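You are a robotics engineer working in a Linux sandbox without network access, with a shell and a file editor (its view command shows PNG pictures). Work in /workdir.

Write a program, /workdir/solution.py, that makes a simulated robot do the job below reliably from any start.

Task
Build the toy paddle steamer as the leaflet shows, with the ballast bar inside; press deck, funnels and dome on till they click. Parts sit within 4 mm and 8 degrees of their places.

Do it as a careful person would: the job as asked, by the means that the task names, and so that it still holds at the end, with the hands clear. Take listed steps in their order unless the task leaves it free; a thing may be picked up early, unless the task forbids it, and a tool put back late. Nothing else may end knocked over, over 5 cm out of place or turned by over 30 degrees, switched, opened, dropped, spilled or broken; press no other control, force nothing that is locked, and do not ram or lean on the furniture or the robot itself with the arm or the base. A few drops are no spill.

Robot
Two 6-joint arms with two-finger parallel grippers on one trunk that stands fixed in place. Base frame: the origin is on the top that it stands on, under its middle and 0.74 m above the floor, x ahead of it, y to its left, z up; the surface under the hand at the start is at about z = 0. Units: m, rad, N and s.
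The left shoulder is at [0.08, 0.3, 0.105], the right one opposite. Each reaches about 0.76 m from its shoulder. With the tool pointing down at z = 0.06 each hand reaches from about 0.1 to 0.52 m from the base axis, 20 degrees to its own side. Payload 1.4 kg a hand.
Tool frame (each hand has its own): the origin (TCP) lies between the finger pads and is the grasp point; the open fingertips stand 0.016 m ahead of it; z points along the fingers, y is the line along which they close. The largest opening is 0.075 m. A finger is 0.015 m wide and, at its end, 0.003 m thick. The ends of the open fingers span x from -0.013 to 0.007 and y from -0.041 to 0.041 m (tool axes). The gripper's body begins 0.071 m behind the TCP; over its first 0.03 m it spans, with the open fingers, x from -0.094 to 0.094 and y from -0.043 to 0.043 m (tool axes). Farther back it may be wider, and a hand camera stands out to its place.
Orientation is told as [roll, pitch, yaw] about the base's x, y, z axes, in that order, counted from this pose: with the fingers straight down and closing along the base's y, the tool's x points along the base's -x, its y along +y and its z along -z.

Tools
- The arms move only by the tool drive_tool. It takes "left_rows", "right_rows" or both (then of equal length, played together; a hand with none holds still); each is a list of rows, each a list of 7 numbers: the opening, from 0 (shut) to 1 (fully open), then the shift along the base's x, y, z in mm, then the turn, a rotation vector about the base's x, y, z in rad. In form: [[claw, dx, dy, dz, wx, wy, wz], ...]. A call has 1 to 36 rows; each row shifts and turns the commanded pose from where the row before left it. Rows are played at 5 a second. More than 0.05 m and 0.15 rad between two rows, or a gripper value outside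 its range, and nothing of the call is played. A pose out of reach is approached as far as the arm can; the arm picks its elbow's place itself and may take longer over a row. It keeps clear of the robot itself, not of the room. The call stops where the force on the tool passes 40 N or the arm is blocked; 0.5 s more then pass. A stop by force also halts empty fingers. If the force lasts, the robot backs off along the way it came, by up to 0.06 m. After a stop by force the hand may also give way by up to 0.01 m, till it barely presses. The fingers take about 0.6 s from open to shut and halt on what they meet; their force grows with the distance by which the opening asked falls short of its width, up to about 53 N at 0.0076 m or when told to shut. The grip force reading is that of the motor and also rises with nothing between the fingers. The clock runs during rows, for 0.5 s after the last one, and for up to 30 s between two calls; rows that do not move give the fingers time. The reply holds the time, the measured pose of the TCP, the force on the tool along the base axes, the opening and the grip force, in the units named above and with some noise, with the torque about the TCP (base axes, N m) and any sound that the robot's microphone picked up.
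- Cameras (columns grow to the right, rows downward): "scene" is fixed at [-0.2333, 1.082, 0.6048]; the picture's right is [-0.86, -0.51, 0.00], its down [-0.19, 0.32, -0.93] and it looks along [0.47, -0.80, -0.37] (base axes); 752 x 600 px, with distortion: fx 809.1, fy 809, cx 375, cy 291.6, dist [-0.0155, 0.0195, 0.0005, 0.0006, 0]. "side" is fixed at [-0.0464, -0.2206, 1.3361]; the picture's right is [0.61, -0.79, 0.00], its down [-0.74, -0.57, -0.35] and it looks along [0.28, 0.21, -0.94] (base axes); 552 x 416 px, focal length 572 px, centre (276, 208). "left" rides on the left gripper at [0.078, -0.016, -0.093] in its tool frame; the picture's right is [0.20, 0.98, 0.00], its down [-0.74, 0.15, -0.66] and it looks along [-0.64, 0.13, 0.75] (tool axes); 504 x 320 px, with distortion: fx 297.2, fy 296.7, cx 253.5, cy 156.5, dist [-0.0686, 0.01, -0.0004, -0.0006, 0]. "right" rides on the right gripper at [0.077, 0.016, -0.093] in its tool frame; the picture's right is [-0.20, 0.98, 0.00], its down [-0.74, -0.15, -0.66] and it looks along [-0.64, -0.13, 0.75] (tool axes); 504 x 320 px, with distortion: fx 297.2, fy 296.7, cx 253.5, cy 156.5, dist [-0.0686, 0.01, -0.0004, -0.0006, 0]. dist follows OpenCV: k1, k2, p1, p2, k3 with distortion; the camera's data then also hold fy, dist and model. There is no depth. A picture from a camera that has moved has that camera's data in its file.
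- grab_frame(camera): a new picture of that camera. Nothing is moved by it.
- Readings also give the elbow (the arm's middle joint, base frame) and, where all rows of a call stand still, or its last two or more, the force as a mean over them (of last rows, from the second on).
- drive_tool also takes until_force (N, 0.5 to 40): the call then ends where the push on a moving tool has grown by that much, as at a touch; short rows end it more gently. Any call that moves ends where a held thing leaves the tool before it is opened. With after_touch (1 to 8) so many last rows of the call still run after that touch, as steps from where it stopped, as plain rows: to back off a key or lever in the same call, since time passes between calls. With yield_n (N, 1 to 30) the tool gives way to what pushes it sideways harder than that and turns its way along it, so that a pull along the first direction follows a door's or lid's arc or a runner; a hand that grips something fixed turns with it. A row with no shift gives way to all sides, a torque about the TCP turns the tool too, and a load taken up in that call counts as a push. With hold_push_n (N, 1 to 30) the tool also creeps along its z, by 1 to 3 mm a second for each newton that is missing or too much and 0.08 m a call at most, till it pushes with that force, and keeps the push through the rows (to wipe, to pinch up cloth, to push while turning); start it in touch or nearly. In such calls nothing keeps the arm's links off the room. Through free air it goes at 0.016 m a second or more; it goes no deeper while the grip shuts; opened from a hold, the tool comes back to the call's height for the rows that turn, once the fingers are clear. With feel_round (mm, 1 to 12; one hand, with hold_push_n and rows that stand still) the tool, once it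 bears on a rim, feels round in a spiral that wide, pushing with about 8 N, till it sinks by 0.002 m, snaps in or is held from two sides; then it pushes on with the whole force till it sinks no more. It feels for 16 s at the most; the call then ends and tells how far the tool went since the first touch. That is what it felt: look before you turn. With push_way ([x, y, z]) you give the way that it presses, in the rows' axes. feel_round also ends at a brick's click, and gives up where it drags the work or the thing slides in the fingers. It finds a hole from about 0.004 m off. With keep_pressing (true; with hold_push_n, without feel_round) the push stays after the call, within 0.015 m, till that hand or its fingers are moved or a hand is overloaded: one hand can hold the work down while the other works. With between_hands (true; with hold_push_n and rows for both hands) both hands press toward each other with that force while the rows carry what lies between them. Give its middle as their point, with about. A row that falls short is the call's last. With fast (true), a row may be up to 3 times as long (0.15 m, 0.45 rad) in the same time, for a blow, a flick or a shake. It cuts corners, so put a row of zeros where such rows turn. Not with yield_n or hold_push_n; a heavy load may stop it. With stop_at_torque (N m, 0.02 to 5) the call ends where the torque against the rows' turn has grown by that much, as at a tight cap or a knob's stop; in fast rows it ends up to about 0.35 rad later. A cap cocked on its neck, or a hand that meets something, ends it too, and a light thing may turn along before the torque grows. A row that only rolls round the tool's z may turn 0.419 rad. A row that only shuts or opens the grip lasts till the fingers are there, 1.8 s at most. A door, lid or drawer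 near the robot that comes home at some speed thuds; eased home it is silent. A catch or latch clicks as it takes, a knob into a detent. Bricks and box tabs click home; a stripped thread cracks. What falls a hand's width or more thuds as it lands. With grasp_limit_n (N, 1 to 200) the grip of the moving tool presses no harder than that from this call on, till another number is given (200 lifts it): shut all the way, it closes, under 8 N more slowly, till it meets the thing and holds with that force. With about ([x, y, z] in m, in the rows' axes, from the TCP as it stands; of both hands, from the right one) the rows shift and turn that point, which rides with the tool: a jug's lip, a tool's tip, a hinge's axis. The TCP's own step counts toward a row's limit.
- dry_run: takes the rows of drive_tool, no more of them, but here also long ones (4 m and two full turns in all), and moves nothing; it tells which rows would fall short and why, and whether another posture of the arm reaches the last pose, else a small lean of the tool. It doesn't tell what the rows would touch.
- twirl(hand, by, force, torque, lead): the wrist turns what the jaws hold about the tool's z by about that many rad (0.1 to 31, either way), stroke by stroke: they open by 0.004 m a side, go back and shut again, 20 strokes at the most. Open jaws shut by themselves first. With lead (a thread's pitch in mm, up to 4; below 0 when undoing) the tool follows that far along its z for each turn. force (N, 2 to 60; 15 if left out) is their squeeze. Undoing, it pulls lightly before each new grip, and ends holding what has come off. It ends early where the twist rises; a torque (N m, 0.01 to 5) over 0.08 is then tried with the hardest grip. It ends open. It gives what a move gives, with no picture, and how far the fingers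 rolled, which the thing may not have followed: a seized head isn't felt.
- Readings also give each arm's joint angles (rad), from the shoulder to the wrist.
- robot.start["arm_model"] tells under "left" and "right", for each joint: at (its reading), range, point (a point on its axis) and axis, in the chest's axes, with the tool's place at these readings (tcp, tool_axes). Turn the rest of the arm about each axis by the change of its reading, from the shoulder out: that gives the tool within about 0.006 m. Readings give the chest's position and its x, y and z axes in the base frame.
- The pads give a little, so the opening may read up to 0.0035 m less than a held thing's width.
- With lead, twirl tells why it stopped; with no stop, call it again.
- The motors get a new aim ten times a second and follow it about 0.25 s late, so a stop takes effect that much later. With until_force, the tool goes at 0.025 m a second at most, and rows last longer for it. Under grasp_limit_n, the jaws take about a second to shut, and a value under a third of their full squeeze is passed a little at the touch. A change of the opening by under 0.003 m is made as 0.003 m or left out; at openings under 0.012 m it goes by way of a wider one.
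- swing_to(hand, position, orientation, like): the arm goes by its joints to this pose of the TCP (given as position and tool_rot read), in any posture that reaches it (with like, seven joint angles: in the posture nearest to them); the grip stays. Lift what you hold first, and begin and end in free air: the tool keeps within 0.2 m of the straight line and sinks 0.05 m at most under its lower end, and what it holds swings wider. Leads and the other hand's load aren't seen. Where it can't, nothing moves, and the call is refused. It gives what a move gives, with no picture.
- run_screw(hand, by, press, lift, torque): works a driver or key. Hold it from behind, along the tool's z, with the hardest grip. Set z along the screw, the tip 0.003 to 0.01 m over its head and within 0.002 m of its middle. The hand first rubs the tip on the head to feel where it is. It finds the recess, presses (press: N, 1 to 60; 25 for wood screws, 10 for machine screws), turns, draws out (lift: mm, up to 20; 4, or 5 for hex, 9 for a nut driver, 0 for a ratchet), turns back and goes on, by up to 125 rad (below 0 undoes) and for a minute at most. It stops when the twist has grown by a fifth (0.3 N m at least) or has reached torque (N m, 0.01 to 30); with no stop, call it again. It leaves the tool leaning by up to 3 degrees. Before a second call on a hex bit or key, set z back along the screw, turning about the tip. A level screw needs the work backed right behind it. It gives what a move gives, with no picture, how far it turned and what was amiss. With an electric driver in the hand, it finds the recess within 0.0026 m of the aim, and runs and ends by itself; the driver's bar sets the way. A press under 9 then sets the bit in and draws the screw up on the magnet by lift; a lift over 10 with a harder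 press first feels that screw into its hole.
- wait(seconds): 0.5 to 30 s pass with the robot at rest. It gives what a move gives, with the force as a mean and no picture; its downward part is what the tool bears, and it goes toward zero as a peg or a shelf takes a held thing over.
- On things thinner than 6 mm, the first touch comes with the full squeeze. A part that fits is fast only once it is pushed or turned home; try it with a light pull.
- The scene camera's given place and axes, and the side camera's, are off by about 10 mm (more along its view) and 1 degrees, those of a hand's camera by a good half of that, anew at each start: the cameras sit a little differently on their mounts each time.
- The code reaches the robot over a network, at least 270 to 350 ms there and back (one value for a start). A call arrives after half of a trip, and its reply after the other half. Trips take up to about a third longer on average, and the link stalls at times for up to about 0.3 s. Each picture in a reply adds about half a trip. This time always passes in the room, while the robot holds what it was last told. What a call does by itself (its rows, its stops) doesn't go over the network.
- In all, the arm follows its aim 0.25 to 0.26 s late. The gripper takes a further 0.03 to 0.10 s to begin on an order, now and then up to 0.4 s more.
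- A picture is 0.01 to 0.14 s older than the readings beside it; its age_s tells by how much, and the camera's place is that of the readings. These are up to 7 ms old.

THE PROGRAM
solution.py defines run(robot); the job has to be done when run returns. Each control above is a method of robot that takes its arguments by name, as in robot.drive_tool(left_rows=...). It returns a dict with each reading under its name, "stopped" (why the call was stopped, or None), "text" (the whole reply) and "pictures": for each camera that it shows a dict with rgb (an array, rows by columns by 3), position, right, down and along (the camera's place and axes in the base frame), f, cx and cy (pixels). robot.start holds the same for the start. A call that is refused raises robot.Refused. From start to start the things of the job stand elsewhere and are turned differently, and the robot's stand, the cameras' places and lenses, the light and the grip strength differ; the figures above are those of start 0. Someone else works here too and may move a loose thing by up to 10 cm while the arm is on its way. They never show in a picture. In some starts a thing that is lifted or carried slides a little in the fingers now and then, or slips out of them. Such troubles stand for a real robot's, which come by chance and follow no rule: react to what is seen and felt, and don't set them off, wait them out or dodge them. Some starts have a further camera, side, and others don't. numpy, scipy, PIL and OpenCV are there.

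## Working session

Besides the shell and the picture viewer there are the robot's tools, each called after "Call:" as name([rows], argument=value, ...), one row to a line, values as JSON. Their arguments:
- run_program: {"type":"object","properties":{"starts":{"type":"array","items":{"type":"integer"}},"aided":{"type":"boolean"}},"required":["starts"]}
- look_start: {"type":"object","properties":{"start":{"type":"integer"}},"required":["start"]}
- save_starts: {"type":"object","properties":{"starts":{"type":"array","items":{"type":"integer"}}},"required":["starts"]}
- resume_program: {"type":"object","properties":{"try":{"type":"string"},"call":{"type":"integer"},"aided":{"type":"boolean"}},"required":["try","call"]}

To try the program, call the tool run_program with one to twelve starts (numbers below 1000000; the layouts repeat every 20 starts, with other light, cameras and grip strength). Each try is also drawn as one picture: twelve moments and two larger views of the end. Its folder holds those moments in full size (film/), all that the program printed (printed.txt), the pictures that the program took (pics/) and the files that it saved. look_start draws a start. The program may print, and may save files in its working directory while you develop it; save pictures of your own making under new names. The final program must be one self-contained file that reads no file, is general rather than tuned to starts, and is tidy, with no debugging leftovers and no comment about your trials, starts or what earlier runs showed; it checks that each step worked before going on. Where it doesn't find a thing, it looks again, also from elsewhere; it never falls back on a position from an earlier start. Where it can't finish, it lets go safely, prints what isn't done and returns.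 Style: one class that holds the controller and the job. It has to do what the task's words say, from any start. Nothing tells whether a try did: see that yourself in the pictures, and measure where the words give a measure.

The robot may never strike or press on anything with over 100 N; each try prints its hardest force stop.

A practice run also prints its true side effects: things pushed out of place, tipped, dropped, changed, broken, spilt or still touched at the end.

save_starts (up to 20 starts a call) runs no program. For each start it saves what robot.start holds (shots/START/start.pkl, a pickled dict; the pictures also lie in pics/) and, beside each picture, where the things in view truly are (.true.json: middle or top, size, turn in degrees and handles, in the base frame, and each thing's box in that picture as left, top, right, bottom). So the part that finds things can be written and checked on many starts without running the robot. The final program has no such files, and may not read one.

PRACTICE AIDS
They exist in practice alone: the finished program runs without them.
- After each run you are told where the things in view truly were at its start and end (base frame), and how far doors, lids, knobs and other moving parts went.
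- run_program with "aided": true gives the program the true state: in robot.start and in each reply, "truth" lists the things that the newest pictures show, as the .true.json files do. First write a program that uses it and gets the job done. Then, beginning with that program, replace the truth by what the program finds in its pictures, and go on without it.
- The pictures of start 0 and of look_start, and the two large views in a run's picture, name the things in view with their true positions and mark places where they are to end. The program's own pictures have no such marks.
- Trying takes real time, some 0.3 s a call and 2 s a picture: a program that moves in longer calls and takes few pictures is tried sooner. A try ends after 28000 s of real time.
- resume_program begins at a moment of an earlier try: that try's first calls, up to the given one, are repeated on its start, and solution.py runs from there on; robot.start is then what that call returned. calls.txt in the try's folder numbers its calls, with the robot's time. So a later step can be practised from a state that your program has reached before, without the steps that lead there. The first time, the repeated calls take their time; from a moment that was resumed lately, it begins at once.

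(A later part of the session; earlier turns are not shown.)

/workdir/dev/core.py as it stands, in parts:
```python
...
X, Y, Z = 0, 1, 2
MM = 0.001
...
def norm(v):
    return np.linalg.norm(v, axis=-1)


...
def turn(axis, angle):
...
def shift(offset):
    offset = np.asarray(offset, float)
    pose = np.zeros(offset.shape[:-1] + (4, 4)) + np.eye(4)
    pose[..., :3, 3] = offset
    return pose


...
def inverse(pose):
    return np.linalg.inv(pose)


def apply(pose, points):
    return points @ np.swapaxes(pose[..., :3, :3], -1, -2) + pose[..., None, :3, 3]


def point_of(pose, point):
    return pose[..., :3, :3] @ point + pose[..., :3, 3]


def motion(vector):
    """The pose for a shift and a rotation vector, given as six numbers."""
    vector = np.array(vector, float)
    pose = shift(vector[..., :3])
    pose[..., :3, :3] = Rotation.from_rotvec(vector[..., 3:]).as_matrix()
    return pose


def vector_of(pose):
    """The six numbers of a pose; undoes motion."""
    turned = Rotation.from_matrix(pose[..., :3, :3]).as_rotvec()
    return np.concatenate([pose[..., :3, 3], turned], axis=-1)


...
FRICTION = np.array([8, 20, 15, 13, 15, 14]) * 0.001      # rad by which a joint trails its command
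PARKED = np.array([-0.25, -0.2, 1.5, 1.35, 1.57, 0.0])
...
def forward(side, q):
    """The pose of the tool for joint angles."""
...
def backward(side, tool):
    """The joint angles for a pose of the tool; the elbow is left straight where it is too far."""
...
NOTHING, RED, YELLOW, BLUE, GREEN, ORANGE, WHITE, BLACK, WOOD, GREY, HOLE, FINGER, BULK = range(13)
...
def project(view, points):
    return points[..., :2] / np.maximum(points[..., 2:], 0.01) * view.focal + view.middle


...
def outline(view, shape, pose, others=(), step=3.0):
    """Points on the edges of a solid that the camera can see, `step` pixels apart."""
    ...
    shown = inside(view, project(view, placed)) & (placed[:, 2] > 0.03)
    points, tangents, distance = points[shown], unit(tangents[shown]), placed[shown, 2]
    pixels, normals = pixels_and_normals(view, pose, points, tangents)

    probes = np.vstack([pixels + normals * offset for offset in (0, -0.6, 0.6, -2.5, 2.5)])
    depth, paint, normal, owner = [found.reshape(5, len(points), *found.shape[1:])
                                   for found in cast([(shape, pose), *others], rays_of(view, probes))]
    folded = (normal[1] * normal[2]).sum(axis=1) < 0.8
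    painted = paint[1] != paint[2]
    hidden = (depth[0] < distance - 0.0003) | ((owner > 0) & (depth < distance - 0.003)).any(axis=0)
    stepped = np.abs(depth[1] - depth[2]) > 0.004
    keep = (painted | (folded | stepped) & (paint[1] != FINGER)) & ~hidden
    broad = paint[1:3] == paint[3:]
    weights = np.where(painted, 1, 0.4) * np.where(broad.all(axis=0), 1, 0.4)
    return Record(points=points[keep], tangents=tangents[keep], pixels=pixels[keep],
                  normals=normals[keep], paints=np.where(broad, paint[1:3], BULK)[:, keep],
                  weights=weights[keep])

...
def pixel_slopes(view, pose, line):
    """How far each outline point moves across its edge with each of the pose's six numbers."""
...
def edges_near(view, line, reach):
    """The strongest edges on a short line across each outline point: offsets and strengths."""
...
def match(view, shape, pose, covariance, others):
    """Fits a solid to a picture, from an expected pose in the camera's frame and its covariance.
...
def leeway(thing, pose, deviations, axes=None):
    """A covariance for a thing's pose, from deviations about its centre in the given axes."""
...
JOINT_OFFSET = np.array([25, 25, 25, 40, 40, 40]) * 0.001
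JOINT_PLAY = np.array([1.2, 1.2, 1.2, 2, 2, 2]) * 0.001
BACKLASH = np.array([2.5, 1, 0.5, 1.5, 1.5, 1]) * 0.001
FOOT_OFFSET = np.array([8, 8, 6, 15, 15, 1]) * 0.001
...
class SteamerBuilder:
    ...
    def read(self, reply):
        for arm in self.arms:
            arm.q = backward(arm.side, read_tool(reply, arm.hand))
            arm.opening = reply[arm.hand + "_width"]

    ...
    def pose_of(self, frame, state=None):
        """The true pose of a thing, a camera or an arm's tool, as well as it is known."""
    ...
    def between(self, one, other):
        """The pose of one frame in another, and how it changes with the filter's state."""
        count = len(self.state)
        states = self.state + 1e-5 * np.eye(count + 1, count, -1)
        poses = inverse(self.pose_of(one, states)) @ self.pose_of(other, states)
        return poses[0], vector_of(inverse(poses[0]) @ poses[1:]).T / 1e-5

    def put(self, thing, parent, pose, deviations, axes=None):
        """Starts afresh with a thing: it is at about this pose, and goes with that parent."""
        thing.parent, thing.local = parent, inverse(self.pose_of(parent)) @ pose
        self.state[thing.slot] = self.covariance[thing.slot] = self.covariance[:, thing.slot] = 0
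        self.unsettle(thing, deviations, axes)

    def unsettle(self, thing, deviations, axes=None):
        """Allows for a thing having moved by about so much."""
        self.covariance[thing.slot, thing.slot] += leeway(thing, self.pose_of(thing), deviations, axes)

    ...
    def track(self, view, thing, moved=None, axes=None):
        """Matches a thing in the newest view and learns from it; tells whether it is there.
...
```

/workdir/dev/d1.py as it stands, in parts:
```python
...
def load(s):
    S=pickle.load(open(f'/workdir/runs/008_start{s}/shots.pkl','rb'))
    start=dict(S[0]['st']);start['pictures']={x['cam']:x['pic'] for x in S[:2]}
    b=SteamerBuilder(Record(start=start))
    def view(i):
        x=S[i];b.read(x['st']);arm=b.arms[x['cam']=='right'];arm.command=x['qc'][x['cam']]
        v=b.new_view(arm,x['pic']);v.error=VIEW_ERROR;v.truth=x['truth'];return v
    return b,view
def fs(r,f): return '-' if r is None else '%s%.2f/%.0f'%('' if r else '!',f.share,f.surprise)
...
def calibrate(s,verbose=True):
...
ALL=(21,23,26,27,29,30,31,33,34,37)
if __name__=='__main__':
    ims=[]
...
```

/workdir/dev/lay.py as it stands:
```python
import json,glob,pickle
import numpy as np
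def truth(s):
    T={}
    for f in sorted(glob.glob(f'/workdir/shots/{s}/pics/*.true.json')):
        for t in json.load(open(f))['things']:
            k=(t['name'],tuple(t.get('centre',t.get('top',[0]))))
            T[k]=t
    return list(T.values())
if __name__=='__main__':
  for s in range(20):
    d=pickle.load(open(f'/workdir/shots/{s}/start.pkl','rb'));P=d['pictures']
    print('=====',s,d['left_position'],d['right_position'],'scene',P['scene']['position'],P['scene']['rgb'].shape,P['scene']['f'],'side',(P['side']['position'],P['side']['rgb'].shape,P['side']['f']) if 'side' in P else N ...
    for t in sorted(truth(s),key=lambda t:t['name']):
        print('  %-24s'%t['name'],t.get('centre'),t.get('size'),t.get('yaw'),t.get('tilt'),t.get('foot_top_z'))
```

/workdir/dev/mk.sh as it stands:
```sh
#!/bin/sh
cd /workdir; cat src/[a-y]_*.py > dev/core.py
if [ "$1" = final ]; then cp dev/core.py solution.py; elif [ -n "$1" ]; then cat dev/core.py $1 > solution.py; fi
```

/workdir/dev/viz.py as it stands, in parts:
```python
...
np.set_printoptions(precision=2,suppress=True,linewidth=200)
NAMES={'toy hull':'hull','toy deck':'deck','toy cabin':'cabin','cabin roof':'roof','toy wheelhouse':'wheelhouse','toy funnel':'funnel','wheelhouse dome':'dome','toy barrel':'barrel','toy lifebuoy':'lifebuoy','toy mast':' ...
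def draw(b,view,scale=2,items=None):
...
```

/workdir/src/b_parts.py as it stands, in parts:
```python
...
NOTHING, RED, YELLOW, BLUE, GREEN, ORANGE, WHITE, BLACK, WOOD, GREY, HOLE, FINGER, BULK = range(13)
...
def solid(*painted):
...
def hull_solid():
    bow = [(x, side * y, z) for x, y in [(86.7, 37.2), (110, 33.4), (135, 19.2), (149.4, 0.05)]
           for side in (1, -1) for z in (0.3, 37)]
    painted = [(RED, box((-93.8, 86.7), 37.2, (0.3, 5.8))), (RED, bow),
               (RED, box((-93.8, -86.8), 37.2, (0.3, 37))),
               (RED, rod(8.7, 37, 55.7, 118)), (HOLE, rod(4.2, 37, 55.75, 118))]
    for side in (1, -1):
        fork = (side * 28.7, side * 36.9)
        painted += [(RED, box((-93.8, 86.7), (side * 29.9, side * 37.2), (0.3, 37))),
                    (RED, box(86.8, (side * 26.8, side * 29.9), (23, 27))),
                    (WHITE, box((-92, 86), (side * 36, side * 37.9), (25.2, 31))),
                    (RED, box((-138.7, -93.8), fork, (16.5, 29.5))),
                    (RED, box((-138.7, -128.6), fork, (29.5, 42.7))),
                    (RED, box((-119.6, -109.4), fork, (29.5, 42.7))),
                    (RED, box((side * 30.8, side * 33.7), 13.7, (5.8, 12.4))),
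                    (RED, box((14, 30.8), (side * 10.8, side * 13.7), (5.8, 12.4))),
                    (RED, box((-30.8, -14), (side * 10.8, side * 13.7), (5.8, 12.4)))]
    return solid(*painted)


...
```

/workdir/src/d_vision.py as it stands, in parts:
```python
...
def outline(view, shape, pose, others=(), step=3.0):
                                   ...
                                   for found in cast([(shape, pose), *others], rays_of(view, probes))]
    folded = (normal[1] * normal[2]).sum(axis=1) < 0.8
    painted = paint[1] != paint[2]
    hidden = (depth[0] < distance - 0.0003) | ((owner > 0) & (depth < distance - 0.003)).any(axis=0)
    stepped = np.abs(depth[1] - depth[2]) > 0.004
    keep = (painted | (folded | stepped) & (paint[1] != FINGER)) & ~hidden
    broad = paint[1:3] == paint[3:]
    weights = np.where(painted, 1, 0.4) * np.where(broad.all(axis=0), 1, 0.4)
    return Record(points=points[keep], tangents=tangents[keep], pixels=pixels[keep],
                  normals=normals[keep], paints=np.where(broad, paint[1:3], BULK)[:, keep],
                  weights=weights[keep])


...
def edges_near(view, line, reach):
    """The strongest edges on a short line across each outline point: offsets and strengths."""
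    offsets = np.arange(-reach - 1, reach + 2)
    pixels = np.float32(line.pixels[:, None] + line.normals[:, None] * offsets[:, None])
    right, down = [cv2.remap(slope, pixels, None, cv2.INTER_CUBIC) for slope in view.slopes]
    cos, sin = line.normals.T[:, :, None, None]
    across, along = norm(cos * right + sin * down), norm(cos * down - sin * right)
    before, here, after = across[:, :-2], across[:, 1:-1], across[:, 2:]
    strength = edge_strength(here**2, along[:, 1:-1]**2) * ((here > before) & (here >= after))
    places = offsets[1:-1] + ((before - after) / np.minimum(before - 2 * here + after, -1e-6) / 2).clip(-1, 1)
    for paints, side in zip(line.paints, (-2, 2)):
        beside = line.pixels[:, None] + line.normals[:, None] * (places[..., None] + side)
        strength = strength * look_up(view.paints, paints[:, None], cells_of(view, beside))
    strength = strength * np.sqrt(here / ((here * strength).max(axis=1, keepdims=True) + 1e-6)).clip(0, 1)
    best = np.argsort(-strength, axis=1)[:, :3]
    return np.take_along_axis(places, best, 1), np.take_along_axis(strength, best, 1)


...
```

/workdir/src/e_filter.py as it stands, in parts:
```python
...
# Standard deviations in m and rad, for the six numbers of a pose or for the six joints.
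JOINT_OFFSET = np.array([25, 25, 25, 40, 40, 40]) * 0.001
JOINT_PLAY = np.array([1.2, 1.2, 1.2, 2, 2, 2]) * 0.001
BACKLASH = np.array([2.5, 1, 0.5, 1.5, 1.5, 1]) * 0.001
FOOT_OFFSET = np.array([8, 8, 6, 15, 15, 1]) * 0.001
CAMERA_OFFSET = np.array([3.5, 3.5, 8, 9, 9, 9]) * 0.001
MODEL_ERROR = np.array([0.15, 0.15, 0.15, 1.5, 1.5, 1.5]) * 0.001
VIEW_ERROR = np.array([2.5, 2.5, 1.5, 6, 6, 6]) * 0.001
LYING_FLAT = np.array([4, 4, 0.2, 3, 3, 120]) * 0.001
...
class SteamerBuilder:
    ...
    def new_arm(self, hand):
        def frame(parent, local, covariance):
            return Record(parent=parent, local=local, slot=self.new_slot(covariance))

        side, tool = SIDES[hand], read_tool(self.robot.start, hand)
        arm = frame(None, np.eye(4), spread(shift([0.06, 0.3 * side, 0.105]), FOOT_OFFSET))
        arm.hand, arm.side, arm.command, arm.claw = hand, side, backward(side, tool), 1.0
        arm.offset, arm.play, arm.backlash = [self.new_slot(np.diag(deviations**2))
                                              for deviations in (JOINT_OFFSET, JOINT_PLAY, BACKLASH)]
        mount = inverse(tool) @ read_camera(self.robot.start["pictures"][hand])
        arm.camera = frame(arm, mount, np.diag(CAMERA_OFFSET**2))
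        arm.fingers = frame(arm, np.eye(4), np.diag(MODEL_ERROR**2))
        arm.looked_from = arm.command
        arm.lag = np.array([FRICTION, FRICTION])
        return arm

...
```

View /workdir/v/a.png

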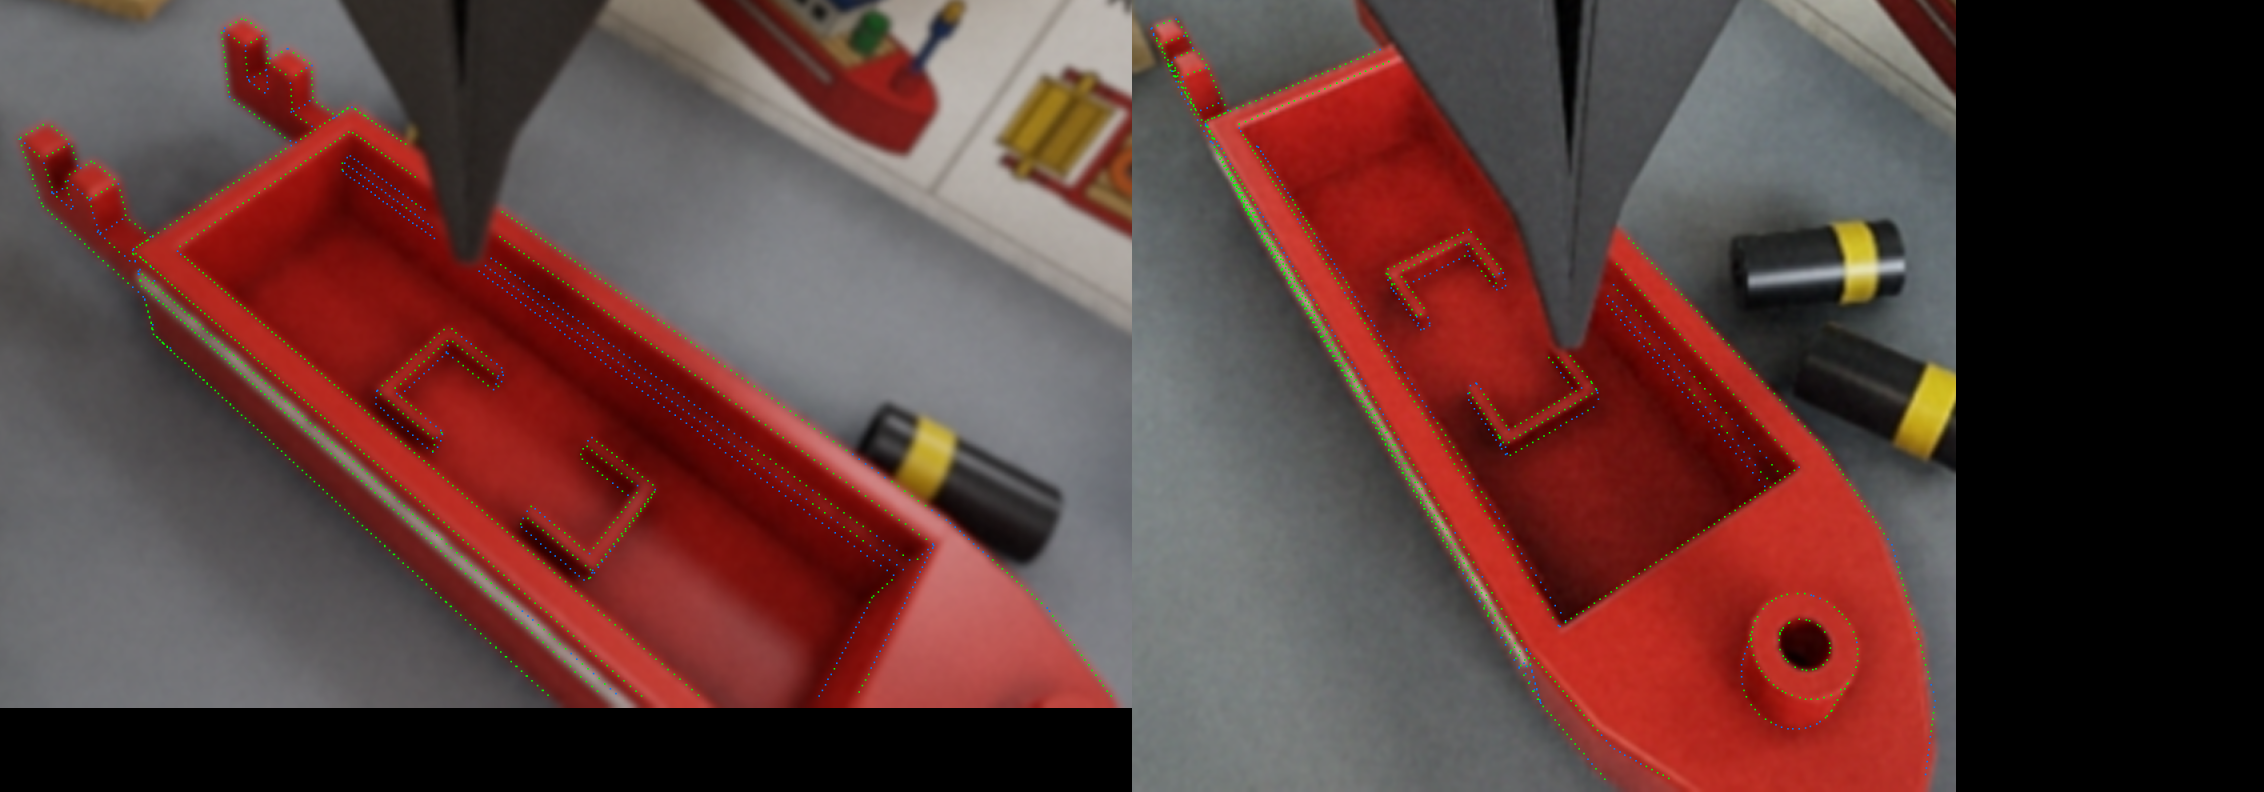

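```bash
cd /workdir && export OMP_NUM_THREADS=1 && sed -i 's/(RED, box(86.8, (side \* 26.8/(BULK, box(86.8, (side * 26.8/' src/b_parts.py && python3 - <<'EOF'
s=open('src/d_vision.py').read()
s=s.replace("""    painted = paint[1] != paint[2]
""","""    painted = (paint[1] != paint[2]) & (paint[1:3] != BULK).all(axis=0)
""")
open('src/d_vision.py','w').write(s)
EOF
sh dev/mk.sh; cd dev; cat > d3.py <<'EOF'
from d1 import *
import core
from scipy.optimize import least_squares
for s in (26,27,31,37,30):
    b,view=calibrate(s);M=[]
    for i in (4,7,8,11,14,15):
        v=view(i);E=inverse(v.camera)@b.pose_of(b.hull)
        cov=leeway(b.hull,b.pose_of(b.hull),np.array([8,8,8,40,40,40])*.001)
        f=match(v,b.hull.shape,E,cov,[v.fingers]);f=match(v,b.hull.shape,f.pose,cov/25,[v.fingers])
        M.append((v.arm,v.arm.q,v.arm.command,f))
        print(i,'%.2f'%f.share,np.sqrt(np.diag(inverse(f.information)))*1000)
    b0,_=load(s)
    for i in(0,1):v=_(i);b0.track(v,v.arm.fingers)
    b0.put(b0.hull,None,b.pose_of(b.hull),np.array([20,20,.1,.3,.3,100])*.001)
    n=b0.hull.slot.stop;L=np.linalg.cholesky(b0.covariance[:n,:n]);x0=b0.state.copy()
    def res(z):
        x=x0.copy();x[:n]+=L@z;r=[z]
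        for arm,q,c,f in M:
            a=b0.arms[arm.hand=='right'];a.q,a.command=q,c
            d=vector_of(inverse(f.pose)@inverse(b0.pose_of(a.camera,x))@b0.pose_of(b0.hull,x));r.append(np.linalg.cholesky(f.information).T@d)
        return np.concatenate(r)
    R=least_squares(res,np.zeros(n),max_nfev=8);z=R.x;x=x0[:n]+L@z
    print('cost',2*R.cost,(R.fun[n:].reshape(-1,6)**2).sum(1))
    for a in b0.arms:print(' foot',x[a.slot]*1000,'off',x[a.offset]*1000,'bl',x[a.backlash]*1000,'cam z',z[a.camera.slot])
EOF
python3 d3.py
```

```text
26 0.80/5 0.80/3 | [0.60:53 0.45:0] 0.63/6 0.69/23 0.46/11 0.70/3 0.74/6 0.68/7 1.7
4 0.66 [0.46 0.22 1.06 7.81 8.66 1.99]
7 0.69 [0.14 0.15 0.23 2.98 3.23 1.8 ]
8 0.49 [0.26 0.18 0.37 5.73 4.03 2.01]
11 0.70 [ 0.59  0.31  1.23 10.98 13.1   2.07]
14 0.75 [0.12 0.15 0.23 3.19 3.57 2.03]
15 0.70 [0.23 0.17 0.29 5.34 2.54 1.06]
cost 143.42015557166374 [ 2.22 24.77 41.64  8.78  8.96 15.57]
 foot [ -8.52   0.47   3.09 -10.66  -6.62  -0.04] off [  23.61    5.81    6.07 -133.33   -7.22   60.43] bl [-3.16 -0.13  0.4  -1.96 -2.54  0.75] cam z [ 0.36  0.42  0.6   0.24  0.37 -1.05]
 foot [ 11.85   0.4   -0.87  15.63 -29.3   -0.05] off [-28.28  10.07  25.62 -13.15 -14.85 -11.64] bl [-2.59  0.38 -0.   -0.06 -0.22 -0.77] cam z [ 0.38 -1.17  0.07 -0.5  -1.61  0.09]
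27 0.80/8 0.69/3 | [0.63:65] 0.64/4 0.63/24 0.57/7 0.74/1 0.83/5 0.68/8 1.6
4 0.66 [ 0.47  0.34  0.96  8.33 10.31  3.74]
7 0.55 [0.21 0.15 0.39 4.49 5.57 1.92]
8 0.60 [0.13 0.14 0.28 4.66 2.5  1.32]
11 0.73 [ 0.57  0.35  1.08  8.99 10.67  3.91]
14 0.82 [0.17 0.22 0.34 3.27 4.57 2.89]
15 0.72 [0.29 0.24 0.35 7.17 3.22 1.23]
cost 952.0719247567987 [ 72.43 426.3  264.61   0.58  14.17   6.97]
 foot [ 5.35 -6.69 -6.43 22.98 10.92  0.09] off [-58.93  24.66 -59.84  79.26 -71.72 -44.91] bl [-5.6   0.8  -0.76  4.05 12.14 -1.06] cam z [-4.75  1.21 -2.   -0.58  0.67  4.66]
 foot [ -4.07   8.11  -7.17  -5.8  -22.87  -0.03] off [-21.36   5.38   6.    -9.57  10.41 -12.87] bl [-2.05 -0.04  0.02 -0.24 -0.8  -0.43] cam z [-0.73 -0.94 -0.06 -0.27 -0.36  0.64]
31 0.85/4 0.75/7 | [0.50:17] 0.50/1 0.61/7 !0.57/25 0.66/5 0.59/13 !0.54/54 1.6
4 0.52 [ 0.48  0.41  1.24 11.21  9.27  2.77]
7 0.61 [0.11 0.14 0.2  2.77 3.26 1.75]
8 0.61 [0.24 0.27 0.32 9.36 3.9  1.46]
11 0.66 [ 0.6   0.42  1.4  12.42 15.6   1.91]
14 0.65 [0.22 0.13 0.36 3.7  5.03 1.97]
15 0.63 [0.18 0.11 0.27 3.6  2.31 1.08]
cost 438.2768922523171 [  9.87  15.68  35.75  18.   137.01 126.78]
 foot [ -0.05  -1.93  -9.94  -1.7  -27.25   0.02] off [-12.07  14.1   -7.18  45.59  -1.89 -40.13] bl [-0.98  0.46 -0.55  1.76  0.24 -1.25] cam z [ 1.75 -1.92 -0.96 -0.19 -0.41 -0.77]
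 foot [ 2.13  1.52  1.04  0.76  3.42 -0.05] off [-28.94  28.16 -11.66  51.13 -56.36  35.22] bl [ 2.44  1.88  1.87  0.32  3.24 -1.1 ] cam z [ 4.1   0.94  0.87 -0.84  1.47 -4.51]
37 0.81/4 0.73/2 | [0.59:39 0.45:0] 0.60/1 0.51/6 0.70/10 0.60/3 0.62/11 0.59/11 1.6
4 0.60 [ 0.48  0.37  1.09 12.04 10.24  2.13]
7 0.61 [0.16 0.18 0.32 3.72 4.32 2.22]
8 0.72 [0.21 0.27 0.36 9.49 4.31 1.4 ]
11 0.62 [ 0.65  0.37  1.3  11.93 16.17  2.27]
14 0.61 [0.16 0.18 0.34 4.09 4.61 2.55]
15 0.59 [0.24 0.19 0.32 5.97 2.92 1.04]
cost 83.69134964446708 [ 4.22  7.32 11.12  7.37  9.95 23.93]
 foot [  1.29  -4.7   -1.85 -11.26 -20.46  -0.01] off [  3.58  15.05  16.05  32.74  11.55 -18.05] bl [-0.87  0.06 -0.04  0.78  0.31 -0.86] cam z [ 0.37 -1.04 -0.4  -0.09  0.46 -0.23]
 foot [  2.36   3.78  -1.41   1.37 -12.68  -0.  ] off [ -1.88   1.94  28.47  21.6  -16.08 -37.18] bl [-2.04 -1.05  0.05 -0.2   0.35 -0.46] cam z [ 0.81 -1.64  0.14 -1.01 -1.42 -0.23]Traceback (most recent call last):
  File "/workdir/dev/d3.py", line 5, in <module>
    b,view=calibrate(s);M=[]
           ~~~~~~~~~^^^
  File "/workdir/dev/d1.py", line 22, in calibrate
    T=R[0].pose;T=shift([T[0,3],T[1,3],BOARD_TOP])@turn(Z,np.arctan2(T[1,0],T[0,0]))
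      ~^^^
IndexError: list index out of range
```

```bash
cd /workdir/dev && export OMP_NUM_THREADS=1 && cat > gt.py <<'EOF'
"""ground truth for the survey datasets: bundle adjustment begun from the true places"""
from d1 import *
def composite(items):
    return solid(*[(p.paint,apply(T,p.corners)/MM) for m,T in items for p in m.pieces])
def ba(views,things,widths,intr=False,log=False):
    nv,nt=len(views),len(things);N=6*nv+6*nt+8
    for w in widths:
        D=[]
        for k,v in enumerate(views):
            it=[(t.shape,inverse(v.camera)@t.T) for t in things]
            for j,t in enumerate(things):
                oth=[x for i,x in enumerate(it) if i!=j and things[i].name!='work board']+[v.fingers]
                E=outline(v,*it[j],oth)
                if len(E.points)>5:D.append((k,j,E,*edges_near(v,E,int(2*w+1))))
        for blur in w*np.array([1,.8,.6]):
            H=np.zeros((N,N));g=np.zeros(N);sq=sw=0
            for k,j,E,pl,st in D:
                v,t=views[k],things[j];Z=inverse(v.camera)@t.T;P=apply(Z,E.points);uv=project(v,P)
                ms=pl-((uv-E.pixels)*E.normals).sum(1)[:,None];sh=st*np.exp(-.5*(ms/blur)**2);f=sh.sum(1);r=(sh*ms).sum(1)/(f+1e-9)
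                S=pixel_slopes(v,Z,E);a=S[:,:3]@Z[:3,:3].T;d=uv-v.middle;rad=(d*E.normals).sum(1)
                J=np.c_[-a,-np.cross(P,a),S,rad,E.normals,d[:,1]*E.normals[:,1]];c=N-8+4*(v.arm.hand=='right')
                idx=np.r_[6*k:6*k+6,6*nv+6*j:6*nv+6*j+6,c:c+4];W=.5/blur*E.weights*f/(f+.15)*(0.3 if t.name=='work board' else 1)
                H[np.ix_(idx,idx)]+=(J.T*W)@J;g[idx]+=(J.T*W)@r;sq+=W@r**2;sw+=W.sum()
            for k in range(nv):H[6*k:6*k+6,6*k:6*k+6]+=np.diag(1/np.array([.004]*3+[.01]*3)**2)
            for j,t in enumerate(things):
                sl=slice(6*nv+6*j,6*nv+6*j+6);L=inverse(leeway(t,t.T0,t.dev));H[sl,sl]+=L;g[sl]-=L@vector_of(inverse(t.T0)@t.T)
            H[-8:,-8:]+=np.diag(np.tile([1e4,.1,.1,1e5],2))*(1 if intr else 1e9)
            dx=np.linalg.solve(H,g)
            for k,v in enumerate(views):
                v.camera=v.camera@motion(dx[6*k:6*k+6]);c=dx[N-8+4*(v.arm.hand=='right'):][:4];v.focal=v.focal*(1+c[0]+np.array([0,c[3]]));v.middle=v.middle+c[1:3];v.info=H[6*k:6*k+6,6*k:6*k+6]-np.diag(1/np.array([.004]*3+[.01]*3)**2)*.999
            for j,t in enumerate(things):t.T=t.T@motion(dx[6*nv+6*j:][:6])
    return np.sqrt(sq/sw),np.sqrt(np.diag(inverse(H))[-8:])
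def build(s):
    b,view=load(s)
    for i in(0,1):v=view(i);b.track(v,v.arm.fingers)
    named={t.name:t for t in b.things};things=[]
    for x in truth(s%20):
        n=NAMES.get(x['name'])
        if n in('hull','deck','cabin','roof','wheelhouse','dome','barrel','lifebuoy','mast','work board','ballast bar') and x['tilt']==0 and not any(t.name==n for t in things):
            t=named[n];c=np.array(x['centre'])
            if n=='work board':c[2]=0.0045
            t.T=t.T0=shift(c)@turn(Z,np.radians(x['yaw']+90*(n=='work board')))@shift(-t.shape.centre);t.dev=np.array([.5,.5,.3,2,2,8])*.001;things.append(t)
    W=composite([(t.shape,t.T) for t in things]);world=b.board;wb=Record(**vars(b.board));things=[wb if t is b.board else t for t in things]
    world.shape=W;b.put(world,None,np.eye(4),np.full(6,1e-4));views=[];o=[]
    for i in(4,3,5,6,7,8,11,10,12,13,14,15):
        v=view(i);b.covariance[v.arm.play,v.arm.play]+=np.eye(6)*.006**2;b.unsettle(world,np.full(6,1e-5))
        E,J=b.between(v.arm.camera,world);f=match(v,W,E,J@b.covariance@J.T,[v.fingers]);r=b.track(v,world);o.append(fs(r,world.fit));v.camera=inverse(f.pose);v.i=i;v.q,v.qc=v.arm.q,v.arm.command;views.append(v)
    print(s,*o)
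    r0,_=ba(views,things,[4,2.5,1.5,1.3,1.3]);out=dict(cams={v.i:(v.arm.hand,v.q,v.qc,v.camera.copy(),v.info) for v in views},things={t.name:t.T.copy() for t in things})
    r1,sd=ba(views,things,[2,1.3,1.3,1.3],True)
    print('   rms %.3f -> %.3f'%(r0,r1),views[0].focal,views[0].middle,views[-1].focal,views[-1].middle,sd[:3]*[297,1,1])
    pickle.dump(out,open(f'gt{s}.pkl','wb'))
if __name__=='__main__':
    for s in sys.argv[1:]:build(int(s))
EOF
python3 gt.py 21 23 26 27 29 > /tmp/a.txt & python3 gt.py 30 31 33 34 37; wait; cat /tmp/a.txt
```

```text
30 0.63/2 0.67/6 0.66/3 0.72/4 0.73/3 0.54/3 0.53/8 0.55/6 0.52/3 0.46/2 0.61/5 0.55/8
   rms 0.454 -> 0.445 [300.69 301.23] [253.2  156.71] [297.05 297.08] [253.62 156.  ] [0.93 0.65 0.85]
31 0.53/1 0.57/1 0.63/3 0.67/1 0.57/3 0.57/6 0.64/4 0.67/8 0.68/3 0.70/1 0.58/5 0.61/3
   rms 0.490 -> 0.484 [297.92 297.52] [252.19 156.56] [298.82 298.17] [252.72 154.83] [0.97 0.69 0.95]
33 0.65/1 0.74/2 0.68/0 0.67/1 0.70/1 0.62/2 0.54/0 0.58/1 0.54/2 0.45/7 0.63/7 0.54/13
   rms 0.450 -> 0.445 [299.   299.58] [251.3  157.54] [299.32 299.92] [257.15 154.93] [0.91 0.6  0.85]
34 0.65/0 0.70/3 0.65/1 0.65/1 0.72/2 0.68/2 0.63/2 0.68/5 0.67/2 0.62/3 0.69/3 0.65/2
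   rms 0.429 -> 0.426 [295.59 296.01] [253.88 153.33] [297.8  298.07] [253.88 153.81] [0.89 0.64 0.86]
37 !0.41/1 0.49/1 !0.42/2 0.47/2 0.48/2 0.48/8 0.58/2 0.54/3 0.58/3 0.61/8 0.55/3 0.57/3
   rms 0.467 -> 0.465 [296.35 296.92] [252.84 154.26] [297.62 297.72] [254.61 154.28] [1.03 0.71 0.99]
21 0.61/1 0.63/4 0.68/5 0.69/1 0.69/2 0.46/3 0.61/4 0.64/1 0.60/5 0.66/0 0.70/4 0.61/3
   rms 0.439 -> 0.430 [298.09 297.69] [253.5  155.29] [298.62 299.22] [255.39 155.01] [1.   0.67 0.9 ]
23 0.61/1 0.65/2 0.63/1 0.64/3 0.64/3 0.64/2 0.62/0 0.62/4 0.62/1 0.67/6 0.61/3 0.55/4
   rms 0.472 -> 0.472 [295.64 295.5 ] [254.05 154.39] [300.23 300.05] [256.26 154.04] [0.96 0.66 0.96]
26 0.64/13 0.57/19 0.57/12 0.63/8 0.61/20 0.51/4 0.69/0 0.66/2 0.69/2 0.71/5 0.67/1 0.65/3
   rms 0.462 -> 0.455 [295.67 295.61] [253.77 156.11] [298.6  298.71] [254.74 153.78] [0.86 0.61 0.83]
27 0.60/2 0.63/3 0.65/0 0.61/4 0.64/3 0.60/2 0.70/2 0.70/1 0.65/7 0.62/6 0.72/2 0.67/2
   rms 0.424 -> 0.420 [295.85 295.36] [254.48 155.31] [297.53 297.51] [252.55 155.49] [0.93 0.67 0.97]
29 0.57/1 0.66/2 0.58/3 0.66/1 0.62/2 0.53/5 0.58/1 0.69/2 0.62/2 0.56/2 0.64/2 0.60/1
   rms 0.480 -> 0.473 [298.26 298.32] [252.69 151.64] [298.51 298.15] [254.31 153.58] [0.96 0.68 0.94]
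```

```bash
cd /workdir/dev && export OMP_NUM_THREADS=1 && cat > k3.py <<'EOF'
from d1 import *
from scipy.optimize import least_squares
def grav(q):
    # crude gravity torque shapes for joints 2..6
    def U(q):
        T=forward(1,q);a=q[1];b=q[1]+q[2]
        return 9.81*(1.5*.13*np.cos(a)+1.0*(.264*np.cos(a)+.12*np.cos(b)+.05*np.sin(b))+.8*point_of(T,np.array([-.044,0,-.1655]))[2]+.8*point_of(T,np.array([-.03,0,-.09]))[2])
    return np.array([(U(q+1e-5*e)-U(q))/1e-5 for e in np.eye(6)])
mode=sys.argv[1];allr=[];allp=[]
for s in ALL:
    G=pickle.load(open(f'gt{s}.pkl','rb'));b,view=load(s)
    for i in(0,1):v=view(i);b.track(v,v.arm.fingers)
    for arm in b.arms:
        C_=[c for c in G['cams'].values() if c[0]==arm.hand];n=len(C_)
        Lm=np.linalg.cholesky(b.covariance[arm.camera.slot,arm.camera.slot]);sh=shift([.06,.3*arm.side,.105])
        sd=np.r_[FOOT_OFFSET,JOINT_OFFSET,BACKLASH,np.array([0,1,1,6,6,6])*1e-3*('g' in mode),np.full(6,.01*('s' in mode))]
        tq=[grav(c[1]) for c in C_]
        def res(z):
            p=z[:30]*sd;M=arm.camera.local@motion(b.state[arm.camera.slot]+Lm@z[30:36]*(5 if 'm' in mode else 1));r=[z]
            for k,(h,q,qc,T,info) in enumerate(C_):
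                qq=q+p[6:12]-np.clip((qc-q)/FRICTION,-1,1)*(BACKLASH+p[12:18])+p[18:24]*tq[k]+p[24:30]*(q-PARKED)+z[36+6*k:42+6*k]*JOINT_PLAY
                P=sh@motion(p[:6])@inverse(sh)@forward(arm.side,qq)@M
                r.append(np.linalg.cholesky(info).T@vector_of(inverse(T)@P)*.7)
            return np.concatenate(r)
        R=least_squares(res,np.zeros(36+6*n),max_nfev=6,method='lm' if 0 else 'trf',x_scale=10);z=R.x;p=z[:30]*sd*1000
        dm=Lm@z[30:36]*(5 if 'm' in mode else 1)*1000
        if 'v' in mode:print(s,arm.hand[0],'%.0f'%(2*R.cost),p[:5].round(),p[6:12].round(),p[18:24].round(1),p[24:30].round(),dm.round(1))
        allr.append(2*R.cost);allp.append(np.r_[p,dm,z[36:].reshape(-1,6).std(0)*JOINT_PLAY*1000])
print(mode,'median cost',np.median(allr),np.mean(allr));A=np.array(allp);print(A.mean(0).reshape(-1,6));print(A.std(0).reshape(-1,6))
EOF
python3 k3.py x > /tmp/a.txt & python3 k3.py gsmv; wait; cat /tmp/a.txt
```

```text
21 l 30 [-8. -2. -1.  1. -3.] [  5.  -5.   3. -33.  28.  -4.] [ 0.  -0.1 -0.1 -0.9  1.6  0.3] [-2. -0. -0. -1. 11. -0.] [ 0.1  0.   0.4 -4.   3.3 -3.6]
21 r 18 [-11.   1.  -2.   2. -14.] [ -6.  16.  -8. -31.   9.  54.] [ 0.  -0.   0.1 -1.5  0.8  0.5] [ 0. -0. -5. -3.  1.  1.] [ 1.3 -1.1 -0.4 -1.7 -7.2  6.1]
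23 l 19 [ -9.   1.  -0.   4. -19.] [-15.   8.   7. -36. -33.  28.] [-0.  -0.4 -0.2 -0.4  0.5  0.3] [-0.  3.  1. -2.  5.  1.] [-1.1 -1.1  0.1 -4.8  5.5 -3.6]
23 r 19 [ -6.  -0.   0.  -5. -20.] [-10.   5.  14. -30. -28.   0.] [-0.  -0.3 -0.2  0.6  0.3  0.1] [-3.  2. -1.  1.  6.  2.] [ 0.5 -1.3  0.1 -9.8 -2.7 -1.5]
26 l 141 [-32.   5.  -3.   8.  -1.] [ -11.    7.   -4. -133.  -11.   53.] [0.  1.4 0.4 2.8 3.4 0.1] [  6. -12. -11.   2.  16.  -8.] [ -1.5  -1.   -0.5  -4.5  16.9 -14.6]
26 r 24 [-3.  3. -0.  1. -6.] [-11.  -3.  13. -17. -13. -22.] [ 0.  -0.2 -0.2 -0.5  0.2  0.4] [-2.  0. -3. -1.  4.  2.] [ 0.3 -1.3  0.2 -5.9 -4.3 -4. ]
27 l 31 [ -4.   2.  -0.  -1. -24.] [ -9.  12.  14. -19. -28.  23.] [-0.  -0.5 -0.2  1.2 -0.6  0.7] [-6.  5.  2. -0.  5.  2.] [-0.9 -0.5  0.1 -2.7  6.  -4.4]
27 r 27 [ -6.   3.   1.   2. -16.] [  2.  12.   4. -24.  22.  -9.] [-0.  -0.3 -0.1 -0.   0.1  0.2] [-1.  2. -2. -0.  3.  2.] [ 0.2 -1.8  0.2 -6.9 -2.1 -2. ]
29 l 24 [10. -3. -3.  3. -6.] [  7.  -4.   8.  36.  29. -22.] [ 0.  -0.3 -0.1 -5.8  0.7 -0.1] [-2.  4. -2. -3.  5.  2.] [-0.  -0.4  0.4 -5.6  1.9  1.2]
29 r 13 [  7.   0.  -1.   4. -21.] [-4.  9. 20. 17. -3. 12.] [-0.  -0.4 -0.2 -0.3  0.6  0.2] [ 1.  3. -4. -1.  6.  2.] [ 1.1 -1.  -0.2 -5.7 -9.2  2.8]
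30 l 31 [ 17.  -4.  -3.  -3. -13.] [-8. -4. 16. 60. 13.  2.] [ 0.  -0.6 -0.2 -5.2  0.1  0.3] [-2.  6.  5. -5.  5.  3.] [-1.2 -0.   0.8 -3.6 10.7 -4.7]
30 r 37 [21.  2. -4. 16. -1.] [-17.   4.   5.  92. -15. -12.] [-0.  -0.1  0.  -3.3  0.7 -0.1] [ 3.  2. -6. -1.  2.  1.] [-0.1 -1.9 -0.5 -6.8 -0.9 -3.2]
31 l 27 [  3.  -4.  -1.  -0. -19.] [ -8.  12.  14.  12.   2. -45.] [-0.  -0.2 -0.2 -3.2  1.1  0.4] [ 1.  1. -3. -3.  9.  0.] [  1.3  -1.5  -0.5 -10.2  -5.2   6.3]
31 r 37 [  8.  -4.  -2. -10. -14.] [-22.  -7.  23.  21. -48.  53.] [ 0.  -0.6 -0.3  0.9  0.3  0. ] [ 2.  5. -4. -2.  9.  4.] [  3.   -0.4   0.6  -6.  -13.6   5.9]
33 l 14 [ 4. -1. -3. -2. -2.] [-12. -10.   9.  14. -14.  20.] [-0.  -0.2 -0.1 -3.8  1.   0.5] [-2.  3. -0. -4.  6.  1.] [-0.8 -0.1  0.1  0.1  8.7 -5.4]
33 r 24 [  6.   0.  -1.  -2. -17.] [-15.   7.  16.  19. -30. -21.] [-0.  -0.3 -0.1 -0.6  1.  -0.2] [ 2.  3. -5. -1.  8.  1.] [-0.4 -0.9 -0.1 -8.4 -1.  -1.5]
34 l 13 [  3.  -2.  -2.  -1. -12.] [ -6.   3.  10.   9.  -9. -25.] [-0.  -0.3 -0.1 -2.  -0.   0.4] [-5.  4.  2. -0.  5.  3.] [ 0.2 -0.1  0.2 -1.6  0.1  2.8]
34 r 25 [ 15.   1.  -2.  10. -13.] [ 1.  3. 18. 52.  9. 16.] [ 0.  -0.3 -0.2 -3.2  0.2  0.1] [ 0.  3. -3. -3.  3.  1.] [ 1.1 -1.2  0.3 -6.1 -6.   2.1]
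37 l 35 [  5.  -2.   1.  -1. -14.] [  0.   5.  16.  12.  12. -23.] [-0.  -0.5 -0.3 -2.9  0.5  0.5] [-3.  4.  5. -2.  5.  2.] [ 0.4 -1.1  0.3 -3.   3.2  0.5]
37 r 32 [  6.   2.  -0.   0. -18.] [ -9.   9.  13.  16. -13. -45.] [-0.  -0.5 -0.3 -1.4  1.3  0.3] [-1.  3.  4.  1.  8.  1.] [ 0.1 -1.1  0.2 -7.9 -3.7 -5.7]
gsmv median cost 26.001183135107937 31.05873318130356
[[  1.23  -0.05  -1.36   1.24 -12.66  -0.  ]
 [ -7.29   4.06  10.58   1.83  -6.06   1.59]
 [ -0.9   -0.02  -0.01  -0.62  -0.85  -1.13]
 [  0.    -0.24  -0.12  -1.48   0.69   0.25]
 [ -0.73   2.03  -1.56  -1.45   6.09   1.14]
 [  0.18  -0.88   0.09  -5.26   0.03  -1.33]
 [  0.44   0.54   0.45   0.9    0.8    1.25]]
[[11.51  2.51  1.36  5.46  6.9   0.02]
 [ 7.39  7.05  7.68 45.32 20.9  29.52]
 [ 1.28  0.24  0.08  0.49  0.5   0.46]
 [ 0.    0.4   0.15  2.15  0.78  0.23]
 [ 2.69  3.52  3.8   1.61  3.43  2.16]
 [ 1.03  0.55  0.35  2.64  7.07  4.87]
 [ 0.29  0.26  0.2   0.37  0.31  0.58]]
x median cost 41.568245652544604 50.76560536462789
[[  2.13  -0.34  -5.45   0.36 -16.09  -0.  ]
 [ -4.82  10.96  -8.59  19.99  -7.12   6.88]
 [ -0.25  -0.39   0.1   -0.76  -1.63  -1.31]
 [  0.     0.     0.     0.     0.     0.  ]
 [  0.     0.     0.     0.     0.     0.  ]
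 [  0.06  -0.35   0.03  -1.99   0.14  -0.54]
 [  0.63   0.67   0.49   1.28   1.16   1.68]]
[[11.67  2.46  3.7   4.41  6.66  0.01]
 [ 6.5   8.37 13.71 58.25 21.04 35.18]
 [ 1.16  0.32  0.07  0.45  0.58  0.54]
 [ 0.    0.    0.    0.    0.    0.  ]
 [ 0.    0.    0.    0.    0.    0.  ]
 [ 0.41  0.28  0.09  2.05  3.67  0.76]
 [ 0.4   0.3   0.17  0.71  0.38  0.58]]
```

```bash
cd /workdir/dev && export OMP_NUM_THREADS=1 && cat > k4.py <<'EOF'
from d1 import *
np.set_printoptions(precision=1)
for s,h in((26,0),(30,1),(31,1)):
    G=pickle.load(open(f'gt{s}.pkl','rb'));b,view=load(s)
    for i in(0,1):v=view(i);b.track(v,v.arm.fingers)
    arm=b.arms[h];M=arm.camera.local@motion(b.state[arm.camera.slot]);print(s,arm.hand)
    for c in G['cams'].values():
        if c[0]!=arm.hand:continue
        _,q,qc,T,info=c;Tt=T@inverse(M);Tr=forward(arm.side,q)
        print(np.round(q,2).tolist(),'dp',(Tt-Tr)[:3,3]*1000,'drot',vector_of(Tt@inverse(Tr))[3:]*1000,'dq',(backward(arm.side,Tt)-q)*1000)
EOF
python3 k4.py
```

```text
26 left
[0.14, -0.44, 1.94, 1.15, 0.84, 1.72] dp [-14.4   0.9  16.7] drot [-46.1 -96.4  40.8] dq [   6.7 -135.8   62.2  -79.4   -1.7   76.5]
[0.91, -0.37, 1.9, 1.39, 2.41, -1.83] dp [-13.6  -8.2   4.4] drot [-176.2  -99.8   65.4] dq [ 88.8 -26.4   7.   -7.2  17.  233.3]
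[-0.39, -0.35, 1.84, 1.3, 0.93, 1.95] dp [-9.7 13.1 15. ] drot [  14.5 -106.6   44.9] dq [-89.4 -82.8  35.2 -32.5 -46.1 -36.9]
[-0.66, -0.07, 1.58, 1.39, 0.93, 1.77] dp [-13.3  18.1  15.5] drot [ 51.2 -97.8  49. ] dq [-91.6 -70.9  35.3 -46.2 -35.6 -42.5]
[0.82, 0.42, 1.27, 1.48, 1.58, 1.24] dp [-10.2 -21.2   0.7] drot [-105.8  -95.1   73.1] dq [  59.1 -117.8  158.  -181.7    7.5  131.8]
[0.91, 0.45, 1.22, 1.48, 1.57, -0.55] dp [-15.8 -21.4  -4.4] drot [-121.8  -85.2   69. ] dq [  61.2 -115.1  164.1 -198.2    5.5  129.9]
30 right
[0.14, -0.44, 1.94, 1.15, 0.85, 1.72] dp [10.  -1.5 -5.6] drot [ -1.6 105.4   1.5] dq [-20.   98.4 -62.1  81.6 -20.  -19.6]
[0.92, -0.35, 1.89, 1.42, 2.41, -1.78] dp [ 11.6 -14.4  -8.3] drot [-57.1  73.5  -1.1] dq [-103.9    6.9    8.8  -30.4  -37.4 -143.8]
[-0.39, -0.36, 1.85, 1.3, 0.93, 1.95] dp [ 5.8  3.9 -8.6] drot [61.4 82.9 -1.6] dq [ 16.5  63.3 -19.   36.3 -19.3  31.7]
[-0.66, -0.07, 1.57, 1.39, 0.93, 1.77] dp [ 6.8  7.3 -5.3] drot [80.7 63.3 -2.1] dq [ 27.5  55.2 -34.   51.8 -19.3  43.2]
[0.9, 0.66, 0.91, 1.35, 1.56, 1.25] dp [  7.9 -18.8  -2.9] drot [-59.7  67.8   4. ] dq [ -45.8   75.4 -123.1  137.8  -22.3  -46.7]
[0.98, 0.69, 0.82, 1.44, 1.58, -0.56] dp [ 10.8 -22.6  -3.9] drot [-60.3  67.    0.5] dq [-56.7  57.8 -84.9 115.3 -27.3 -53.8]
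31 right
[0.15, -0.44, 1.95, 1.15, 0.85, 1.73] dp [ 4.2 -1.8 -1.4] drot [ 42.4  90.5 -36. ] dq [-26.4  29.5  -2.6  27.3 -44.1  44.2]
[0.92, -0.36, 1.89, 1.43, 2.41, -1.81] dp [ -1.1 -11.2 -11.1] drot [ 32.3  14.8 -50.7] dq [-40.9 -17.6  38.1 -20.  -29.5  22.5]
[-0.39, -0.34, 1.83, 1.31, 0.93, 1.95] dp [ 3.4 -2.1  1. ] drot [ 86.3  45.  -55.1] dq [-18.7  17.6   0.4  13.7 -46.9  69.8]
[-0.67, -0.06, 1.55, 1.41, 0.93, 1.76] dp [ 3.4 -2.7  3.4] drot [ 97.2  16.  -59.9] dq [-17.   17.3  -5.2  16.5 -54.3  72.2]
[0.62, 0.17, 1.61, 1.38, 1.56, 1.24] dp [ 3.  -6.1 -4.6] drot [ -9.4  52.4 -93.6] dq [-38.1  23.9  -2.1  25.8 -23.5  54.8]
[0.74, 0.2, 1.57, 1.4, 1.58, -0.53] dp [-4.9 -7.5 -4.7] drot [ -3.4  40.4 -84.2] dq [-31.5   2.5  19.9   9.8 -26.   51.8]
```

```bash
cd /workdir && export OMP_NUM_THREADS=1 && python3 - <<'EOF'
s=open('src/e_filter.py').read()
s=s.replace("[25, 25, 25, 40, 40, 40]","[15, 15, 20, 60, 30, 40]").replace("[1.2, 1.2, 1.2, 2, 2, 2]","[1.5, 1.5, 1.5, 3, 3, 3]").replace("[8, 8, 6, 15, 15, 1]","[15, 6, 7, 10, 18, 1]")
s=s.replace("np.array([2.5, 1, 0.5, 1.5, 1.5, 1])","np.array([2.2, 0.8, 0.5, 1, 0.7, 0.5])")
s=s.replace("arm.fingers = frame(arm, np.eye(4), np.diag(MODEL_ERROR**2))","arm.fingers = frame(arm, np.eye(4), np.diag(FINGER_ERROR**2))")
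s=s.replace("VIEW_ERROR =","FINGER_ERROR = np.array([0.25, 0.15, 0.25, 6, 6, 6]) * 0.001\nVIEW_ERROR =")
open('src/e_filter.py','w').write(s)
s=open('src/d_vision.py').read()
s=s.replace("""    return Record(points=points[keep], tangents=tangents[keep], pixels=pixels[keep],
                  normals=normals[keep], paints=np.where(broad, paint[1:3], BULK)[:, keep],
                  weights=weights[keep])""","""    dark = np.isin(paint, (BLACK, HOLE)).astype(float)
    brighter = np.where(painted, dark[1] - dark[2], (normal[2] - normal[1]) @ view.camera[2, :3])
    return Record(points=points[keep], tangents=tangents[keep], pixels=pixels[keep],
                  normals=normals[keep], paints=np.where(broad, paint[1:3], BULK)[:, keep],
                  weights=weights[keep], brighter=brighter[keep].round())""")
s=s.replace("""    across, along = norm(cos * right + sin * down), norm(cos * down - sin * right)
""","""    rise = cos * right + sin * down
    across, along = norm(rise), norm(cos * down - sin * right)
""")
s=s.replace("""    places = offsets[1:-1] +""","""    strength[rise[:, 1:-1, 0] * line.brighter[:, None] < 0] *= 0.15
    places = offsets[1:-1] +""")
open('src/d_vision.py','w').write(s)
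EOF
sh dev/mk.sh; cd dev; python3 gt.py 21 23 26 27 29 > /tmp/a.txt & python3 gt.py 30 31 33 34 37 >/tmp/b.txt; wait; grep -A1 "^26\|^37" /tmp/a.txt /tmp/b.txt | cut -c1-170
cat > d4.py <<'EOF'
from d1 import *
rng=np.random.default_rng(1);out=[]
for s in ALL:
    G=pickle.load(open(f'gt{s}.pkl','rb'));b,view=load(s)
    for i in(0,1):v=view(i);b.track(v,v.arm.fingers)
    t=b.hull;T=G['things']['hull']
    for i in(7,8,14,15):
        v=view(i);v.camera=G['cams'][i][3];Z=inverse(v.camera)@T
        for k,dev in enumerate(([1,1,1,6,6,6],[3,3,3,20,20,20],[10,10,10,50,50,50])):
            cov=leeway(t,T,np.array(dev)*.001);t0=time.time()
            f=match(v,t.shape,Z@motion(np.linalg.cholesky(cov)@rng.normal(size=6)),cov,[v.fingers]);d=vector_of(inverse(Z)@f.pose)
            e=norm(apply(inverse(Z)@f.pose,np.array([[-.09,0,.037],[.09,0,.037],[0,0,.1]]))-[[-.09,0,.037],[.09,0,.037],[0,0,.1]]).max()*1000
            out.append((k,s,i,e,d@(f.information+inverse(cov))@d,f.share,time.time()-t0,*d*1000))
A=np.array(out)
for k in range(3):
    B=A[A[:,0]==k];print(k,'err',np.percentile(B[:,3],[50,80,95,100]),'chi',np.percentile(B[:,4],[50,80,95]),'share',np.percentile(B[:,5],[0,10,50]),B[:,6].mean().round(3),np.median(B[:,7:],0),1.5*np.median(abs(B[:,7:]),0))
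EOF
python3 d4.py
```

```text
/tmp/a.txt:26 0.63/9 0.62/19 0.57/6 0.62/6 0.60/12 0.50/4 0.69/0 0.66/2 0.68/2 0.71/4 0.67/2 0.65/2
/tmp/a.txt-   rms 0.457 -> 0.451 [295.64 295.63] [253.8  156.11] [298.66 298.78] [254.82 153.78] [0.86 0.61 0.84]
--
/tmp/b.txt:37 !0.41/1 0.49/1 !0.42/2 0.46/2 0.47/2 0.48/8 0.57/2 0.54/3 0.58/3 0.59/4 0.54/3 0.56/3
/tmp/b.txt-   rms 0.462 -> 0.457 [296.34 296.69] [252.64 154.22] [297.23 297.21] [254.65 153.24] [1.03 0.72 0.98]
0 err [0.74 1.03 1.59 2.01] chi [ 5.15 10.64 28.16] share [0.42 0.58 0.66] 0.053 [-0.02 -0.04  0.14  0.32 -0.72 -0.11] [0.16 0.17 0.33 4.06 4.03 1.37]
1 err [0.94 1.7  5.72 8.71] chi [  8.41  24.6  353.24] share [0.44 0.57 0.64] 0.071 [ 0.02 -0.03  0.31  1.82 -4.04 -1.39] [0.21 0.31 0.55 6.44 7.36 3.67]
2 err [ 1.31  3.35 15.26 24.  ] chi [   9.34  315.54 5106.72] share [0.42 0.46 0.62] 0.095 [ 0.07  0.08  0.2   6.16 -3.59 -0.71] [ 0.45  0.47  0.87 11.49  8.15  3.79]
```

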